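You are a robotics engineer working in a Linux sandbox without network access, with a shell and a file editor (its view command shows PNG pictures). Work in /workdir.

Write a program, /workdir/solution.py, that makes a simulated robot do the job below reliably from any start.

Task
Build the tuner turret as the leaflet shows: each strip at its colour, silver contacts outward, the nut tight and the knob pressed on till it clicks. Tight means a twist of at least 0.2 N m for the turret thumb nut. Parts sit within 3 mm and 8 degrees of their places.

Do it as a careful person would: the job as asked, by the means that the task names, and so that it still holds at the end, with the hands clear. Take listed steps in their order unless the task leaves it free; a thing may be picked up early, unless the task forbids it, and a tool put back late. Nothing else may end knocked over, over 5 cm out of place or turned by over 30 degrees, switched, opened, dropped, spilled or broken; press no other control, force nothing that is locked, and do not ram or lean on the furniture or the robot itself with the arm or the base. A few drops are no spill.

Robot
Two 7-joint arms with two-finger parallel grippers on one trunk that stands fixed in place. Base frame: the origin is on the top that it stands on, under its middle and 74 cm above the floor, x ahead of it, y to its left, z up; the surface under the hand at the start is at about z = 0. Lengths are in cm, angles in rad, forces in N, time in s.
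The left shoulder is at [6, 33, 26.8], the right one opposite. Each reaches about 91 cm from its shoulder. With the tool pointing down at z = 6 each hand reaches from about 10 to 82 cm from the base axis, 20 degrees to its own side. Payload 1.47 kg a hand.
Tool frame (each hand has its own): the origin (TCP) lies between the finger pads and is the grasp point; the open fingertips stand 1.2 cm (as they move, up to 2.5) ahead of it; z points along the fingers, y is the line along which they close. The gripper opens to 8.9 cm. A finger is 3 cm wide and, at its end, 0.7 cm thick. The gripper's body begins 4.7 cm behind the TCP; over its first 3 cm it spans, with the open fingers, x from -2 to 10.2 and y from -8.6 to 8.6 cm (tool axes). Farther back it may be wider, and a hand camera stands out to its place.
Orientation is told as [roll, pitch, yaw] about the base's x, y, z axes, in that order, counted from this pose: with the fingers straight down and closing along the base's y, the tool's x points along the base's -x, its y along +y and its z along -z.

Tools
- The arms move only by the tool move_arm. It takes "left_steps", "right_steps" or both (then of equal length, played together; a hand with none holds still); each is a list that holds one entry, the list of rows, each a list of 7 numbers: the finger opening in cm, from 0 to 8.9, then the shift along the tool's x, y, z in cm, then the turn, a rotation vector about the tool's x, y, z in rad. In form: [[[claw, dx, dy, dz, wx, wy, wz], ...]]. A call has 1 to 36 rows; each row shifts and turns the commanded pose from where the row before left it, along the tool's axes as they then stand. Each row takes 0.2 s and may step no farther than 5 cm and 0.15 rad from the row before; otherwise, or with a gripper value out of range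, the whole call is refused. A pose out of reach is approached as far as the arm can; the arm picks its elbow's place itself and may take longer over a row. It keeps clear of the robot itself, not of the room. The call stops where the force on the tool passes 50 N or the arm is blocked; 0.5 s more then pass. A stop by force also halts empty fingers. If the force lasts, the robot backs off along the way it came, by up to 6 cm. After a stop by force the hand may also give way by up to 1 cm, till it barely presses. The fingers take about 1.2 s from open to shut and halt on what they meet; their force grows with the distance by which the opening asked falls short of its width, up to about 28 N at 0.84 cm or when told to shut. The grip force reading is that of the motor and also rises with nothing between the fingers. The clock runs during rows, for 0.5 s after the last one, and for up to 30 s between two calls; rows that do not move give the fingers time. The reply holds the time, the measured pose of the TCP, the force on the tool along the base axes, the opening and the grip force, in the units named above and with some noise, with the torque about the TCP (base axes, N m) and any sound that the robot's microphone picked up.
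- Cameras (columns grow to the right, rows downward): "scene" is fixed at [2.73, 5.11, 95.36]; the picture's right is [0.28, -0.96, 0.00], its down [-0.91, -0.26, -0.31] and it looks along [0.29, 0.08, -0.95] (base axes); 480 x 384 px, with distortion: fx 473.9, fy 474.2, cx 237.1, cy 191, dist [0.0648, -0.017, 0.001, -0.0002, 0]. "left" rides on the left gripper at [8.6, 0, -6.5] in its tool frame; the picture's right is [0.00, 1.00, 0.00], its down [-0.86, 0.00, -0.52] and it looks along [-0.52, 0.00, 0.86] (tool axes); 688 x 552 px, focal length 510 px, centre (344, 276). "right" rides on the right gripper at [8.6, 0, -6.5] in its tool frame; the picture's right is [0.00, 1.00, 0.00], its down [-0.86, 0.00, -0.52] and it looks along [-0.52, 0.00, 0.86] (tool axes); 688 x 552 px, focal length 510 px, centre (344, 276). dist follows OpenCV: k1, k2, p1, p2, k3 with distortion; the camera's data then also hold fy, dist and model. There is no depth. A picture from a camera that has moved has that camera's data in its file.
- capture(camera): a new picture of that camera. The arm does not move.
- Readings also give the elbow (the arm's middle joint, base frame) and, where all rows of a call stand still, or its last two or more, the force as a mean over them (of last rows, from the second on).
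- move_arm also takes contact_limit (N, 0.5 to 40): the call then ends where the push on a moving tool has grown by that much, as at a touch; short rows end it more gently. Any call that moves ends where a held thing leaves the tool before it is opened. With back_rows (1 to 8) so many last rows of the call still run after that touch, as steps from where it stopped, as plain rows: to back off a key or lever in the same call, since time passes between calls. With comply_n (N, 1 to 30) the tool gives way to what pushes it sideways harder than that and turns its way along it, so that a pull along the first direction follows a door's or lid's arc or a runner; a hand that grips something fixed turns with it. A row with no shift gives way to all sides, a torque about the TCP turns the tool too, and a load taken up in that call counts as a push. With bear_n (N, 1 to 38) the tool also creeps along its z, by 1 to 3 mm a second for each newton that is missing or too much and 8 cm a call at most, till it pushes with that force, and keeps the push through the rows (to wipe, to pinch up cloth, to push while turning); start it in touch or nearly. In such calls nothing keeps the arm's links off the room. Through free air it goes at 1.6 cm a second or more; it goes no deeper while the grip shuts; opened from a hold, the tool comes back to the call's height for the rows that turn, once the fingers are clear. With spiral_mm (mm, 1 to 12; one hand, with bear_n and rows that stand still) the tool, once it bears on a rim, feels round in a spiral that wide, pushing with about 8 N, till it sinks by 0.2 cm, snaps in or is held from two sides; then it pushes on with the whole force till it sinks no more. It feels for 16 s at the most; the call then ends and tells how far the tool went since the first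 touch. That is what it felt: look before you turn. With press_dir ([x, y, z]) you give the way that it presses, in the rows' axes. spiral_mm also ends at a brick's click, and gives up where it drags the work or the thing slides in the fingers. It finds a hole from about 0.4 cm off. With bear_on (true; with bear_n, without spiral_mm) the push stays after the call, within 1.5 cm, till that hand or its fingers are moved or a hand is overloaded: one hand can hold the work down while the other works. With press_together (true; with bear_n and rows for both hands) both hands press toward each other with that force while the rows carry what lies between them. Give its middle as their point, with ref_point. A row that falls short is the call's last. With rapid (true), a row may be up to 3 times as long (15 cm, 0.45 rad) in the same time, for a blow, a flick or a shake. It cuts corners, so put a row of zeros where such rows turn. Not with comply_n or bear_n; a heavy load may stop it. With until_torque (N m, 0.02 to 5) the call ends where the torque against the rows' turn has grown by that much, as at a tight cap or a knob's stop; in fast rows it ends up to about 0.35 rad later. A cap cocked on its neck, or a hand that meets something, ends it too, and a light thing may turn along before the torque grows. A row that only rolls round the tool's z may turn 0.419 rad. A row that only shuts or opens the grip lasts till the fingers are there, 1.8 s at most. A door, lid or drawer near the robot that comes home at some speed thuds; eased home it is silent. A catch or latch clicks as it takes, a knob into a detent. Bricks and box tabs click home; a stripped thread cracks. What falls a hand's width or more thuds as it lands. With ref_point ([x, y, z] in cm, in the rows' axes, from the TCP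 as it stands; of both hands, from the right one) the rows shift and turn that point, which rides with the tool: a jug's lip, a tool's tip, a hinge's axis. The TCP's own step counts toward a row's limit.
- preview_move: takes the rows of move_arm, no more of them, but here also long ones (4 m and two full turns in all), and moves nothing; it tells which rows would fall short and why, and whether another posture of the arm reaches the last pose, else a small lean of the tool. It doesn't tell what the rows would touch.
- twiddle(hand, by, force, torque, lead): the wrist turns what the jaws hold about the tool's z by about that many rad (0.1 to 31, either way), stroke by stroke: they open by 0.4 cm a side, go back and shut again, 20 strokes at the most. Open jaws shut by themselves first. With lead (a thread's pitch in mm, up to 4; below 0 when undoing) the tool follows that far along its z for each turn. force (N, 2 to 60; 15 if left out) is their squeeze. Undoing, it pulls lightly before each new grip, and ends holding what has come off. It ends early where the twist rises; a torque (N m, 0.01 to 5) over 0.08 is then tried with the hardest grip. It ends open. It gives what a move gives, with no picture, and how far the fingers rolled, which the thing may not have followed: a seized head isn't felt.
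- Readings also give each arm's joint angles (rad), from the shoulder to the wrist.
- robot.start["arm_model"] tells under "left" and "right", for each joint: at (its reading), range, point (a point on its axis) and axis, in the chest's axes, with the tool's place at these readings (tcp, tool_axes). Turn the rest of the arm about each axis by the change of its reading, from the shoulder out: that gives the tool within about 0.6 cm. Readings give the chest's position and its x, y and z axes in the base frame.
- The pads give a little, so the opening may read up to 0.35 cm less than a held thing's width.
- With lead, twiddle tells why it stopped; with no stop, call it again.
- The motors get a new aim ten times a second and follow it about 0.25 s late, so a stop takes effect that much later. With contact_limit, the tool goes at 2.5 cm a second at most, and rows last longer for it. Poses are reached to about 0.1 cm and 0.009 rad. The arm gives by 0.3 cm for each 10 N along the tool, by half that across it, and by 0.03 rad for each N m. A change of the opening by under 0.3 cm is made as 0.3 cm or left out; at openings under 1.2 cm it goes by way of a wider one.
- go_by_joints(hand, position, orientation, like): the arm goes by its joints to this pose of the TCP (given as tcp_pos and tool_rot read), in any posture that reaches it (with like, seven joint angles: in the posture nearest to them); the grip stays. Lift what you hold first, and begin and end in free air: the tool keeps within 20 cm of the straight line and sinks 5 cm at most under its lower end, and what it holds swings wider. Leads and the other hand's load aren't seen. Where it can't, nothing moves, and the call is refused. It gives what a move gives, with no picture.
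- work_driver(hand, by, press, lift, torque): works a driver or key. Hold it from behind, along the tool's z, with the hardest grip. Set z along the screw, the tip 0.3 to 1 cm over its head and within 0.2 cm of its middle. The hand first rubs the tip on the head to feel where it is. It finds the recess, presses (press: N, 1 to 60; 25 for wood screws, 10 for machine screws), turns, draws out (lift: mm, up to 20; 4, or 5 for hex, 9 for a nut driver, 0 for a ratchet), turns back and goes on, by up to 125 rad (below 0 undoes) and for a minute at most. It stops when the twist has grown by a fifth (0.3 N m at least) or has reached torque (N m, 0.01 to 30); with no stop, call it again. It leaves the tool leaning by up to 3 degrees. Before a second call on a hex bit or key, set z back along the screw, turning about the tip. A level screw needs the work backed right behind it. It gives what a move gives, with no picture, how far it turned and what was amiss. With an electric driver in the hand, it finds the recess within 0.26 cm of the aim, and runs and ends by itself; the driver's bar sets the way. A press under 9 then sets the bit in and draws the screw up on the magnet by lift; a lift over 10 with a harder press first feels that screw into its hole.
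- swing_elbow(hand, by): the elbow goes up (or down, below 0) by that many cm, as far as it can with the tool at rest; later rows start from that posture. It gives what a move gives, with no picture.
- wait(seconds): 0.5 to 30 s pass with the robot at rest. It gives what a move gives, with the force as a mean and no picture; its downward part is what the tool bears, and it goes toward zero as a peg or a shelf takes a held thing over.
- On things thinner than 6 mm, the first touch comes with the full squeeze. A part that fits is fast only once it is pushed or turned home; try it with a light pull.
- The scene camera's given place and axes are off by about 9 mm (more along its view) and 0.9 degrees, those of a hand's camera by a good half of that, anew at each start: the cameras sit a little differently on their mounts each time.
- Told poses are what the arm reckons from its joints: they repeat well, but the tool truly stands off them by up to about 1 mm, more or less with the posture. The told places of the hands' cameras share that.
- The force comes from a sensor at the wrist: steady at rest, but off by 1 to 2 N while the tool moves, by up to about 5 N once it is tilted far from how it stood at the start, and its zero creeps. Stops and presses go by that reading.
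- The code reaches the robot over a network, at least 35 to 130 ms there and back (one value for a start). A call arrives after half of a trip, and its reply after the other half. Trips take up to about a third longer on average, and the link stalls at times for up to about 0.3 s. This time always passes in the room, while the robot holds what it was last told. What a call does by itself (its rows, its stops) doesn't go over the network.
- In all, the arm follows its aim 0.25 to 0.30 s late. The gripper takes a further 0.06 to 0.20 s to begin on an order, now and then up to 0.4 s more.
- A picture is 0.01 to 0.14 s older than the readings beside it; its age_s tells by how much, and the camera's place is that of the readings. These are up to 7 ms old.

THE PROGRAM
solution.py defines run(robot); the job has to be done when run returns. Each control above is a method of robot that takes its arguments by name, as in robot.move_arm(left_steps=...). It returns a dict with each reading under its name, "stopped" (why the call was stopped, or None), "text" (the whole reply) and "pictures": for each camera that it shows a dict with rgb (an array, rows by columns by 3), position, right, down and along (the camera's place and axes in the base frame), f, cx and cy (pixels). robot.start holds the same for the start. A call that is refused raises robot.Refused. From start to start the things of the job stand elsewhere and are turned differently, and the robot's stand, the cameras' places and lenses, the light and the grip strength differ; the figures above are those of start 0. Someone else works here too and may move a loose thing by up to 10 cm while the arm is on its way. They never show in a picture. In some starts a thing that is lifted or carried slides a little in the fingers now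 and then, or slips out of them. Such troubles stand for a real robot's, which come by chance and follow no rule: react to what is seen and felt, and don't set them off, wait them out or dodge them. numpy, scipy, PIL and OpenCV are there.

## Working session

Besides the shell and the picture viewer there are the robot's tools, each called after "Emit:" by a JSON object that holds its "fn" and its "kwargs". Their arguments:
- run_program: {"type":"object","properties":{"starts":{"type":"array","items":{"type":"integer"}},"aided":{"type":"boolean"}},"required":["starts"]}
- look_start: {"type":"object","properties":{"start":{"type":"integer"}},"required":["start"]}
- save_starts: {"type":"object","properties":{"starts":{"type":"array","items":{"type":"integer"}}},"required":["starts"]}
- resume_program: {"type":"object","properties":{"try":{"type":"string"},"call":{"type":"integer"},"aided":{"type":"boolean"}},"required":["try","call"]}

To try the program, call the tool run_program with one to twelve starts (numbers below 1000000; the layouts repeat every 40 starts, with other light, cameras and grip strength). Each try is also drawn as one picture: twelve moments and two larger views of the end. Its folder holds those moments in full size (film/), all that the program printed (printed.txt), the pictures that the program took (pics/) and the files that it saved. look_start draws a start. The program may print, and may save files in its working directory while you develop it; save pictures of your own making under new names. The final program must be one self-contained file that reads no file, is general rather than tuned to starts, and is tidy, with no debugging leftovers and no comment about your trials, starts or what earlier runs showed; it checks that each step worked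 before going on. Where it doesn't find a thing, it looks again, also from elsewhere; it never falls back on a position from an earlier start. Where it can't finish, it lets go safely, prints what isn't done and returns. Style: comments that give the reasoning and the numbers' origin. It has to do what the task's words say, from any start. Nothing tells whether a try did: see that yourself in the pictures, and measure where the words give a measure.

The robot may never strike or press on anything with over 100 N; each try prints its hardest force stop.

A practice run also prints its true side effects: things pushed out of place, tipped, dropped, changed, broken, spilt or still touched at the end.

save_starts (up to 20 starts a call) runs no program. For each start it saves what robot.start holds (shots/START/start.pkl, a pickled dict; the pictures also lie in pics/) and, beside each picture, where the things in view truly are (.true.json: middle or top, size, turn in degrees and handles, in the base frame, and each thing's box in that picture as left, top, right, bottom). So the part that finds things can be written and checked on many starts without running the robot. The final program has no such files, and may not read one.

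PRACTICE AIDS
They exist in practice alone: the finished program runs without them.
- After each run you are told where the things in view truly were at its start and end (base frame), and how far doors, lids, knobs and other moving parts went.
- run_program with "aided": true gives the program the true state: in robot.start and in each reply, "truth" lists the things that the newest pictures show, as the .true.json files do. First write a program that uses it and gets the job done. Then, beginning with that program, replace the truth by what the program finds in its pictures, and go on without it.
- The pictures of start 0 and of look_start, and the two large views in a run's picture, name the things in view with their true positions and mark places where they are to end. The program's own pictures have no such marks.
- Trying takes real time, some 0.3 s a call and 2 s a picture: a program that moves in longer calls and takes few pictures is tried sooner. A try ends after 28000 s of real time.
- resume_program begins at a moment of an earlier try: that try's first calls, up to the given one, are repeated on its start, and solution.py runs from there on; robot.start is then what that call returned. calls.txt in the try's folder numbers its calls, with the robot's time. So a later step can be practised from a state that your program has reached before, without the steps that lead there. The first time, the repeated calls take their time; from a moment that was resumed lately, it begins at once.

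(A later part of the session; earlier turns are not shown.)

```bash
cd /workdir && cat src/e_find.py src/f_rig.py
```

```text
# ---------------------------------------------------------------------------------------------
# The things of the job and how they are found. Sizes were measured in close pictures.
# ---------------------------------------------------------------------------------------------

# Channels 2 to 13, as they follow each other clockwise round the drum.
COLOURS = {"red": (190, 45, 45), "orange": (225, 120, 35), "yellow": (225, 195, 45), "green": (45, 140, 65),
           "blue": (40, 85, 190), "purple": (115, 55, 165), "grey": (135, 140, 145), "white": (230, 230, 225),
           "brown": (105, 65, 40), "black": (30, 30, 32), "pink": (230, 130, 175), "teal": (35, 160, 160)}
STRIPS = list(COLOURS)
SLOT_ANGLES = -np.arange(12) * PI / 6       # from the red slot, whose direction is the drum's yaw
DOTS, PATCHES = (2.2, 7.88), (5.6, 1.35)    # radius and height of the drum's two rings of colours
DRUM_TOP, SPINDLE_TOP = 7.85, 16.2
DRUM_BODY = [(4.55, 1.5, 7.6), (0.75, 7.9, 9.7), (0.48, 7.9, 16.3)]
_SECTOR = joined(circle(0.41, DOTS[1], 12, DOTS[0]), rectangle(PATCHES[0], 0, PATCHES[1], 0.805, 1.005, 3),
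                 rectangle(3.51, 0, DRUM_TOP, 0.44, 0.64, 2))
DRUM_EDGES = joined(*(placed(_SECTOR, 0, R) for R in turn(2, SLOT_ANGLES)))

# The part of the bench that the arms can work on, as a map with squares of MAP_STEP.
MAP_STEP = 0.2
MAP = grid(60, MAP_STEP)[125:475] + [30, 20, 0]


def hue(rgb):
    """Two numbers for a colour's hue and strength; glare, which adds white, hardly turns them."""
    rgb = np.asarray(rgb, np.float32)
    red, green, blue = rgb[..., 0], rgb[..., 1], rgb[..., 2]
    return np.stack([red - green, 0.58 * (red + green) - 1.15 * blue], -1) / (rgb.mean(-1, keepdims=True) + 40)


def ring_scores(view, area, ring, yaws):
    """How well a ring of the twelve colours fits at each yaw and each square of a map."""
    radius, z = ring
    pixels = view.pixels(area + z * UP)
    seen = cv2.blur(hue(view.sample(pixels)) * view.shows(pixels)[..., None], (3, 3))
    power = (seen ** 2).sum(-1)
    wanted = hue(list(COLOURS.values()))
    wanted = (wanted - wanted.mean(0)) / np.linalg.norm(wanted - wanted.mean(0))
    step, scores = area[1, 0, 0] - area[0, 0, 0], []
    for yaw in yaws:
        match, total = 0, 0.1
        for colour, angle in zip(wanted, yaw + SLOT_ANGLES):
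            shift = tuple(-np.round(radius * heading(angle)[:2] / step).astype(int))
            match, total = match + np.roll(seen @ colour, shift, (0, 1)), total + np.roll(power, shift, (0, 1))
        scores.append(np.maximum(match / np.sqrt(total), 0))
    return np.array(scores, np.float32)


def find_drum(views):
    """The drum's rough place and yaw, or None. Both rings have to agree: the leaflet shows one, too."""
    yaws, total = np.arange(36) * PI / 18, 0
    for view in views:
        dots, patches = (np.array([cv2.dilate(s, np.ones((7, 7))) for s in ring_scores(view, MAP, ring, yaws)])
                         for ring in (DOTS, PATCHES))
        total = total + (dots * patches) ** 2
    total = np.array([cv2.blur(s, (7, 7)) for s in total])
    k, i, j = np.unravel_index(total.argmax(), total.shape)
    log("drum score", total.max())
    return np.r_[MAP[i, j, :2], yaws[k]] if total.max() > 0.12 else None


def drum_model(drum, view, cover=()):
    centre = at_height(drum, 0)
    points, tangents = placed(DRUM_EDGES, centre, turn(2, drum[2]))
    return points, tangents, ~hidden(points, view.camera()[0], centre, DRUM_BODY + list(cover))


def calibrate(views, drum):
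    """Finds how a hand's camera sits, and the drum's exact pose, from views all round the drum."""
    lens, doubt = views[0].lens, np.array([2, 2, 0.2, 0.5, 0.5, 0.5, 0.01, 0.01, 0.01])
    area, sightings = grid(9, 0.1) + at_height(drum, 0), []
    for view in views:
        for ring in (DOTS, PATCHES):
            scores = cv2.GaussianBlur(ring_scores(view, area, ring, [drum[2]])[0], (0, 0), 2)[65:-65, 65:-65]
            if scores.max() > 0.55:
                peak = scores > scores.max() - 0.05
                sightings.append((view, ring[1], view.pixels(area[65:-65, 65:-65][peak].mean(0) + ring[1] * UP)))

    def centre_misses(numbers):
        lens.mount = numbers[3:]
        misses = [(view.pixels(at_height(numbers, z)) - pixel) / 2 for view, z, pixel in sightings]
        return np.concatenate(misses + [(numbers - np.r_[drum, np.zeros(6)]) / doubt])

    def model(numbers, view):
        lens.mount = numbers[3:]
        return drum_model(numbers, view)

    numbers = least_squares(centre_misses, np.r_[drum, np.zeros(6)], loss="soft_l1").x
    log("coarse calibration", len(sightings), numbers)
    # The centres say little of the yaw; the edges do, once it is within about two degrees.
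    numbers[2] = max(drum[2] + np.arange(-8, 9) * 0.02, key=lambda yaw: sum(
        sweep(view, *model(np.r_[numbers[:2], yaw, numbers[3:]], view)[:2], np.zeros((1, 3)))[0] for view in views))
    numbers, support = fit(views, model, numbers, (8, 6, 4, 2.5, 2), doubt)
    lens.mount = numbers[3:]
    log("calibration", numbers.round(3).tolist(), support)
    return numbers[:3], support


def bench_map(views):
    """Which squares of the map some view shows as bare bench, and which as paper."""
    bare = paper = False
    for view in views:
        pixels = view.pixels(MAP)
        shown, colour = view.shows(pixels), view.sample(pixels)
        bare = bare | (shown & (view.sample(pixels, view.bench) > 0.5))
        paper = paper | (shown & (colour.min(-1) > 75) & (norm(hue(colour)) < 0.2))
    bare = cv2.medianBlur(bare.astype(np.uint8), 3) > 0
    return bare, paper & ~bare


def map_values(image, points):
    index = np.round((points[..., :2] - MAP[0, 0, :2]) / MAP_STEP).astype(int)
    return image[np.clip(index[..., 0], 0, image.shape[0] - 1), np.clip(index[..., 1], 0, image.shape[1] - 1)]


def find_leaflets(bare, paper):
    """The leaflets that stand at the back of the bench, as solids, from their bottom edges."""
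    paper, found = paper.copy(), []
    depth, along = np.arange(33, 62, 0.4), np.arange(-70, 70, 0.5)
    for _ in range(2):
        best = 0, None, None
        for yaw in np.arange(-0.6, 0.61, 0.02):
            R = turn(2, yaw)
            edge = np.stack(np.broadcast_arrays(depth[:, None], along[None], 0.0), -1) @ R.T + [0, 10, 0]
            hits = (map_values(bare, edge - 0.5 * R[:, 0]) & map_values(paper, edge + 0.5 * R[:, 0])
                    & ~map_values(bare, edge + 7 * R[:, 0]) & (edge[..., 0] > 32))
            k = hits.sum(1).argmax()
            if hits[k].sum() > best[0]:
                best = hits[k].sum(), yaw, edge[k], hits[k]
        if best[0] < (24 if not found else 8):
            break
        _, yaw, edge, hits = best
        # It may go on wherever the bench behind that line wasn't seen to be bare.
        piece = np.cumsum(map_values(bare, edge + 1.5 * heading(yaw)))
        ends = edge[piece == np.bincount(piece[hits]).argmax()][[0, -1]]
        solid = Solid(ends.mean(0) + 15 * heading(yaw), 27.0, half=(15, norm(ends[1] - ends[0]) / 2 + 1), yaw=yaw, lean=0.42)
        if solid.half[1] < 12:
            paper &= solid.distance(MAP) > 2
            continue
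        found.append(solid)
        paper &= solid.distance(MAP) > 2
    return found


# The strips stand in a block, 3 by 4. In their own frame x points to the contacts and z up.
BLOCK_TOP, BLOCK_HALF, HEAD_TOP = 3.0, (7.0, 7.8), 7.3
SOCKETS = np.array([(x, y, 0.0) for x in (-5, 0, 5) for y in (-6, -2, 2, 6)])


def find_block(views, wall):
    """The block's rough place and yaw (either way round), or None: the one wooden thing on the bench."""
    best = None
    for view in views:
        pixels = view.pixels(MAP + BLOCK_TOP * UP)
        tint, light = view.sample(pixels, view.tint), view.sample(pixels)[..., 1]
        wood = view.shows(pixels) & (tint[..., 0] < -0.14) & (tint[..., 1] > 0.12) & (light > 30) & (MAP[..., 1] < wall - 2)
        wood = cv2.morphologyEx(wood.astype(np.uint8), cv2.MORPH_OPEN, np.ones((3, 3)))
        wood = cv2.morphologyEx(wood, cv2.MORPH_CLOSE, np.ones((7, 7)))
        for contour in cv2.findContours(wood, cv2.RETR_EXTERNAL, cv2.CHAIN_APPROX_SIMPLE)[0]:
            (j, i), sides, angle = cv2.minAreaRect(contour)
            short, long = np.sort(sides) * MAP_STEP
            filled = cv2.contourArea(contour) * MAP_STEP ** 2 / (short * long + 1e-6)
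            misfit = abs(short - 2 * BLOCK_HALF[0]) + abs(long - 2 * BLOCK_HALF[1])
            if filled > 0.8 and misfit < 4 and (best is None or misfit < best[0]):
                best = misfit, view, MAP[0, 0] + np.array([i, j, 0]) * MAP_STEP, -np.radians(angle)
    if best is None:
        return None
    _, view, centre, yaw = best
    return align_block(view, np.r_[centre[:2], yaw], (0, PI / 2))


def block_edges(filled):
    heads = [rectangle(x, y, HEAD_TOP, 0.57, 0.57, 3) for x, y, _ in SOCKETS[filled]]
    return joined(rectangle(0, 0, BLOCK_TOP, *BLOCK_HALF, 14), *heads)


def align_block(view, block, turns=(0,), filled=slice(None)):
    """The pose near `block` at which the block's rim and the strips' heads best meet the picture's edges."""
    edges, best = block_edges(filled), (0, block)
    for reach, step, yaws in ((1.5, 0.15, np.add.outer(turns, np.arange(-3, 4) * 0.02).ravel()),
                              (0.16, 0.04, np.arange(-3, 4) * 0.005)):
        start, shifts, best = best[1], grid(reach, step).reshape(-1, 3), (0, best[1])
        for yaw in yaws:
            scores = sweep(view, *placed(edges, at_height(start, 0), turn(2, start[2] + yaw)), shifts)
            if scores.max() > best[0]:
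                best = scores.max(), start + shifts[scores.argmax()] + [0, 0, yaw]
    log("block score", best[0])
    return best[1]


class Part:
    """A round part, as upright cylinders (radius, low, high), and how it is handled."""

    def __init__(self, name, body, bore, width, tips, seat):
        self.name, self.body, self.bore = name, body, bore
        self.width = width      # across the part where the fingers take it
        self.tips = tips        # height of the fingertips over its underside
        self.seat = seat        # height of its underside in the finished turret
        self.radius, self.height = body[0][0], body[-1][2]


PLATE = Part("retaining plate", [(3.0, 0, 0.25), (1.1, 0.25, 1.4)], 0.43, 2.15, 0.45, 9.7)
STAR = Part("detent star", [(2.0, 0, 0.25), (0.93, 0.25, 1.2)], 0.43, 1.85, 0.45, 11.0)
COLLAR = Part("nylon collar", [(0.8, 0, 1.0)], 0.43, 1.55, 0.25, 12.2)
NUT = Part("thumb nut", [(1.3, 0, 1.0)], 0.4, 2.6, 0.3, 13.2)
KNOB = Part("knob", [(1.9, 0, 0.25), (1.47, 0.25, 2.0)], 0.0, 2.9, 0.7, 14.8)
PARTS = [PLATE, STAR, COLLAR, NUT, KNOB]


def teeth(view, place):
    """How strongly the outline round this place has the star's twelve teeth, and where one points."""
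    points = np.array([circle(radius, 0.15, 144)[0] for radius in (1.92, 2.0, 2.08)]) + at_height(place, 0)
    wave = np.fft.rfft(1 - view.sample(view.pixels(points), view.bench).mean(0))[12] / 72
    return abs(wave), -np.angle(wave) / 12


def match_part(view, part, place):
    """Slides the part's outline over the bench near `place`: the best score (up to 1) and where."""
    step, centre = 0.07, at_height(place, 0)
    near, eye = grid(part.radius + 1.2, step) + centre, view.camera()[0]
    slack = 0.22 if part is STAR else 0.06 + norm(eye - centre) / view.focal / 2
    inner, outer, around = (hidden(near, eye, centre, [(r + more, low, high) for r, low, high in part.body])
                            for more in (-slack, slack, slack + 0.45))
    inner &= ~hidden(near, eye, centre, [(part.bore + 0.1, 0, part.height)]) if part.radius > 1 and part.bore else True
    rim = inner & ~hidden(near, eye, centre, [(r - slack - 0.3, low, high) for r, low, high in part.body])
    pixels = view.pixels(grid(part.radius + 1.9, step) + centre)
    bench = np.where(view.shows(pixels), view.sample(pixels, view.bench), 0.5).astype(np.float32)
    in_rim, in_core, beside = (cv2.matchTemplate(bench, mask.astype(np.float32) / max(mask.sum(), 1), cv2.TM_CCORR)
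                               for mask in (rim, inner, around & ~outer))
    scores = beside - in_rim - 2 * in_core * (part is not COLLAR)
    peak = np.argwhere(scores > scores.max() - 0.015).mean(0)
    place = centre[:2] + (peak - (np.array(scores.shape) - 1) / 2) * step
    score, toothed = scores.max(), teeth(view, place)[0]
    if part is STAR:
        score -= 2 * max(0, 0.3 - toothed)
    if part is KNOB:
        score -= 2 * max(0, toothed - 0.12)
    return score, place


def spot_parts(view, parts=PARTS):
    """All that looks like one of these parts in a view, as (score, part, place)."""
    pixels = view.pixels(MAP + 0.5 * UP)
    bench = np.where(view.shows(pixels), view.sample(pixels, view.bench), 0.5).astype(np.float32)
    found = []
    for part in parts:
        radius = norm(grid(part.radius + 1.2, MAP_STEP))
        inside, around = (radius < part.radius) & (radius > part.bore), radius > part.radius + 0.4
        around &= radius < part.radius + 1.2
        scores = cv2.filter2D(bench, -1, around / around.sum() - inside / inside.sum())
        for i, j in np.argwhere((scores > 0.42) & (scores == cv2.dilate(scores, np.ones((11, 11))))):
            score, place = match_part(view, part, MAP[i, j])
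            if score > 0.3:
                found.append((score, part, place))
    return found
# ---------------------------------------------------------------------------------------------
# The robot, with its commanded poses and what is known of the room.
# ---------------------------------------------------------------------------------------------

# An idle arm stands tall with its hand high in front; the left one leans away from the wall.
PARKING = {"left": np.array([-1.57, 0.25, 1.4, 0.7, 0.0, 1.3, 0.0]),
           "right": np.array([-0.1, -0.4, 0.0, 1.3, 0.0, 1.8, 0.0])}


def other_hand(hand):
    return HANDS[1 - HANDS.index(hand)]


class Trouble(Exception):
    """A step didn't work out."""


class Rig:
    def __init__(self, robot):
        self.robot, self.now = robot, robot.start
        self.aim = {hand: self.pose(hand) for hand in HANDS}
        self.claw = {hand: min(8.9, self.opening(hand)) for hand in HANDS}
        self.load = {hand: np.zeros((0, 4)) for hand in HANDS}      # balls round what a hand holds
        self.lens = {hand: Camera() for hand in HANDS}
        self.parked = set()
        self.wall = None
        # Until the leaflet is found, all the room in which it may stand counts as taken.
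        self.solids = {"leaflet": Solid((75, 0), 27.0, half=(38, 150), lean=0.4)}

    def pose(self, hand):
        roll, pitch, yaw = self.now[hand + "_tool_rot"]
        return np.array(self.now[hand + "_tcp_pos"], float), tool_axes(yaw, pitch, roll)

    def joints(self, hand):
        return np.array(self.now[hand + "_joint angles"]) * SIGN[hand]

    def opening(self, hand):
        return self.now[hand + "_opening"]

    def call(self, control, **arguments):
        self.now = getattr(self.robot, control)(**arguments)
        return self.now

    def view(self, hand, picture):
        return View(picture, self.pose(hand)[0], self.lens[hand], self.opening(hand))

    def look(self, hand):
        """A picture, taken once the arm has settled so that the pose read belongs to it."""
        self.call("wait", seconds=0.5)
        reply = self.robot.capture(camera=hand)
        keep(self, hand, reply)
        return self.view(hand, reply["pictures"][hand])

    def tool_balls(self, hand):
        return np.vstack([hand_balls(self.claw[hand]), self.load[hand]])

    def space(self, hand, tool_balls=None, planning=False):
        """What this arm has to keep clear of; for `planning` the other arm counts as parked."""
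        other = other_hand(hand)
        centres, radii, _ = arm_balls(other, PARKING[other] if planning else self.joints(other), self.tool_balls(other))
        return Space(hand, self.tool_balls(hand) if tool_balls is None else tool_balls,
                     np.vstack([np.c_[centres[0], radii], column_balls(other)]), self.wall, list(self.solids.values()))

    def rows(self, hand, rows, **options):
        """Plays rows and keeps track of the commanded pose, from which the next rows count."""
        self.parked.discard(hand)
        self.claw[hand] = rows[-1][0]
        reply = self.call("move_arm", **{hand + "_steps": [[[float(v) for v in row] for row in rows]]}, **options)
        place, R = self.aim[hand]
        for row in rows:
            place, R = place + R @ row[1:4], R @ rotation(row[4:])
        self.aim[hand] = place, R
        if reply["stopped"] or "bear_n" in options or "comply_n" in options or norm(self.pose(hand)[0] - place) > 0.5:
            self.aim[hand] = self.pose(hand)
        return reply

    def glide(self, hand, place, R=None, claw=None, step=3.0, **options):
        """Moves the tool along a straight line."""
        start, axes = self.aim[hand]
        shift = np.asarray(place, float) - start
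        spin = np.zeros(3) if R is None else rotation_vector(axes.T @ R)
        count = int(np.clip(np.ceil(max(norm(shift) / step, norm(spin) / 0.12)), 1, 36))
        claw = self.claw[hand] if claw is None else claw
        return self.rows(hand, [[claw, *((axes @ rotation(spin * k / count)).T @ shift / count), *(spin / count)]
                                for k in range(count)], **options)

    def grip(self, hand, claw):
        self.rows(hand, [[claw, 0, 0, 0, 0, 0, 0]])
        return self.opening(hand)

    def park(self, hand):
        for _ in range(4):
            if hand in self.parked:
                return
            start = self.joints(hand)
            goal = np.r_[PARKING[hand][:6], np.clip(start[6], -2.5, 2.5)]
            way = self.space(hand).route(start, goal)
            if way is not None and self.follow(hand, way, tool_pose(hand, goal)):
                self.parked.add(hand)
        if hand not in self.parked:
            raise Trouble(f"the {hand} arm can't get out of the way")

    def travel(self, hand, choices):
        """Takes the hand through free air to the best of several choices and tells which that was.

        A choice is a list of tool poses: where to arrive, then where to go on to in straight lines."""
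        self.park(other_hand(hand))
        options = [(k, q, min(spare, 3.0)) for k, poses in enumerate(choices)
                   for q, spare in zip(*self.space(hand).options(poses)) if spare >= 0]
        for _ in range(5):
            if not options:
                break
            start = self.joints(hand)
            # Near is good, but room to spare is better, and tight postures are a last resort.
            k, goal, _ = min(options, key=lambda o: norm((o[1] - start) * JOINT_WEIGHT) - 0.4 * o[2] + 3 * (o[2] < 0.7))
            way = self.space(hand).route(start, goal)
            if way is not None and self.follow(hand, way, choices[k][0]):
                return k
            if way is None or norm(self.joints(hand) - start) < 0.05:
                options = [o for o in options if norm(o[1] - goal) > 0.5]
        raise Trouble(f"the {hand} arm found no clear way to {np.round(choices[0][0][0], 1)}")

    def follow(self, hand, way, end_pose):
        """Goes along a way in legs so short that the robot keeps to the planned postures."""
        self.parked.discard(hand)
        stops = [q for a, b in zip(way, way[1:])
                 for q in np.linspace(a, b, int(np.abs((b - a) * JOINT_WEIGHT).max() / 0.7) + 2)[1:]]
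        for q in stops:
            place, R = end_pose if q is stops[-1] else tool_pose(hand, q)
            try:
                reply = self.call("go_by_joints", hand=hand, position=place.tolist(),
                                  orientation=tool_angles(R).tolist(), like=(q * SIGN[hand]).tolist())
            except self.robot.Refused as refusal:
                log("refused", hand, q, refusal)
                return False
            self.aim[hand] = self.pose(hand) if reply["stopped"] else (place, R)
            log("leg", hand, "off", np.abs(self.joints(hand) - q).max().round(2), self.space(hand).margins(self.joints(hand))[0].round(1))
            if reply["stopped"] or np.abs(self.joints(hand) - q).max() > 0.25:
                return False
        return True
```

```bash
cd /workdir && cat dev/build.py dev/hooks.py dev/S.py dev/x_survey.py /tmp/t.py; ls runs
```

```text
"""python dev/build.py [extra.py ...]: joins src/*.py (and the extras) into solution.py"""
import glob,sys
parts=[open(f).read().strip('\n') for f in sorted(glob.glob('/workdir/src/*.py'))+sys.argv[1:]]
open('/workdir/solution.py','w').write('\n\n\n'.join(parts)+'\n')
import pickle
np.set_printoptions(precision=2,suppress=True,linewidth=220)
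_N=[0]; _LOG=open('log.txt','w'); TAG=['']; TRUTH={}
def log(*a): print(*a,file=_LOG,flush=True)
def keep(rig,hand,reply):
    _N[0]+=1; pic=dict(reply['pictures'][hand]); name=f'v{_N[0]:03d}_{hand}_{TAG[0]}'
    for t in reply.get('truth') or []: TRUTH[t['name']]=t
    cv2.imwrite(name+'.png',pic.pop('rgb')[:,:,::-1])
    pickle.dump(dict(pic=pic,tcp=rig.pose(hand)[0],hand=hand,opening=rig.opening(hand),truth=reply.get('truth'),mount=rig.lens[hand].mount.copy(),gain=rig.lens[hand].gain.copy(),q=rig.joints(hand)),open(name+'.pkl','wb'))
    log('picture',name)
_call=Rig.call
def _logged(self,control,**k):
    o=_call(self,control,**k)
    extra=[l[:160] for l in o['text'].split('\n') if not any(l.startswith(x) for x in('time_s','left_','right_','chest','left joints','right joints','head','stops so'))]
    h=k.get('hand') or ('left' if 'left_steps' in k else 'right')
    if control!='wait' and (control!='go_by_joints' or extra):
        log(f"  {control} {h} t={o['time_s']} p={o[h+'_tcp_pos']} F={o[h+'_ft_force']} o={o[h+'_opening']} wall={self.space(h).margins(self.joints(h))[0][0]:.1f}",{a:b for a,b in k.items() if 'steps' not in a and a not in('like','orientation','hand')} or '',extra or '')
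    if any('leant' in l for l in extra): print('LEANT',o['time_s'],extra)
    return o
Rig.call=_logged
import glob as _g, pickle, sys
for _f in sorted(_g.glob('/workdir/src/*.py')): exec(compile(open(_f).read(),_f,'exec'))
np.set_printoptions(precision=2,suppress=True,linewidth=200)
def log(*a): pass
def start(s): return pickle.load(open(f'/workdir/shots/{s}/start.pkl','rb'))
def keep(*a): pass
def load(f,lens=None,own=True):
    f=sorted(_g.glob(f))[0]; d=pickle.load(open(f[:-4]+'.pkl','rb')); d['pic']['rgb']=cv2.imread(f[:-4]+'.png')[:,:,::-1]
    if lens is None:
        lens=Camera(); lens.gain=d['gain']
        if own: lens.mount=d['mount']
    v=View(d['pic'],d['tcp'],lens,d['opening']); v.truth={t['name']:t for t in d['truth'] or []}; v.hand=d['hand']; v.file=f; v.q=d['q']; return v
def show(v,gam=0.8): return np.ascontiguousarray((255*np.clip(v.image[:,:,::-1]/230,0,1)**gam).astype(np.uint8))
def sheet(ims,cols,name='/workdir/viz/t.png',sc=1):
    ims=[cv2.resize(i,None,fx=sc,fy=sc,interpolation=cv2.INTER_AREA if sc<1 else cv2.INTER_CUBIC) for i in ims]
    H=max(i.shape[0] for i in ims); W=max(i.shape[1] for i in ims)
    ims=[cv2.copyMakeBorder(i,0,H-i.shape[0],0,W-i.shape[1],0) for i in ims]
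    while len(ims)%cols: ims.append(ims[0]*0)
    cv2.imwrite(name,np.vstack([np.hstack(ims[i:i+cols]) for i in range(0,len(ims),cols)]))
def old(f,lens):
    f=sorted(_g.glob(f))[0]; d=pickle.load(open(f,'rb')); v=View(d,d['tcp'],lens,d['open']); v.file=f; return v
def overlay(v,X,free=None,box=None,sc=3,gam=0.7,col=(0,255,0)):
    px=v.pixels(X); ok=v.shows(px)&(True if free is None else free); px=px[ok]
    if box is None:
        c=(px.min(0)+px.max(0))/2; h=(px.max(0)-px.min(0)).max()/2+12; box=(c[0],c[1],h)
    if sc>20: sc=sc/(2*box[2])
    n=int(round(2*box[2]*sc)); M=np.array([[sc,0,n/2-sc*box[0]],[0,sc,n/2-sc*box[1]]])
    im=cv2.warpAffine(show(v,gam),M,(n,n),flags=cv2.INTER_CUBIC)
    for p in px@M[:,:2].T+M[:,2]: cv2.circle(im,tuple(np.round(p*8).astype(int)),8,col,-1,cv2.LINE_AA,3)
    return im
def run(robot):
    rig=Rig(robot); rig.wall=find_wall(rig.view('left',robot.start['pictures']['left'])); print('wall',rig.wall)
    TAG[0]='survey'
    for hand,y in(('right',-12),('right',14),('left',min(rig.wall-20,48))):
        rig.travel(hand,[[look_pose((26,y,48),yaw)] for yaw in(0.5,-0.5,0,PI/2,-PI/2)]); rig.look(hand)
    print(rig.now['time_s'],[l for l in rig.now['text'].split('\n') if 'hardest' in l])
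exec(open('/workdir/dev/S.py').read())
def log(*a): print(*a)
ims=[]
for d in sorted(_g.glob('/workdir/runs/015*')):
    V=[load(f) for f in sorted(_g.glob(d+'/v*.png'))]; T={}
    for v in V: T.update(v.truth)
    t=time.time(); dr=find_drum(V); t1=time.time()-t; wall=dr[1]+46
    bl=find_block(V,wall); tc=np.mean([t['centre'] for n,t in T.items() if 'strip' in n],0)
    print(d,dr,round(t1,1),bl,tc,wrap(np.radians(T['red channel strip']['yaw'])-PI/2-bl[2],PI))
    bare,paper=bench_map(V); L=find_leaflets(bare,paper); print([(s.place,s.half) for s in L])
    im=np.dstack([bare*90,bare*90+paper*200,paper*200]).astype(np.uint8)
    for s in L: im[np.abs(s.distance(MAP))<0.2]=(0,0,255)
    ims.append(im)
    F=sorted([(s,p.name,xy,k) for k,v in enumerate(V) for s,p,xy in spot_parts(v)],key=lambda a:(a[1],-a[0]))
    for P in PARTS: print('   ',P.name,[t['centre'][:2] for n,t in T.items() if P.name.split()[-1] in n],*[f"{s:.2f}@{xy}" for s,n,xy,k in F if n==P.name])
sheet(ims,3)
002_start1
004_start0
005_start0
006_start0
007_start0
008_start3
009_start33
010_start0
011_start0
012_start0
013_start0
014_start0
015_start1
015_start16
015_start2
015_start20
015_start26
015_start35
```

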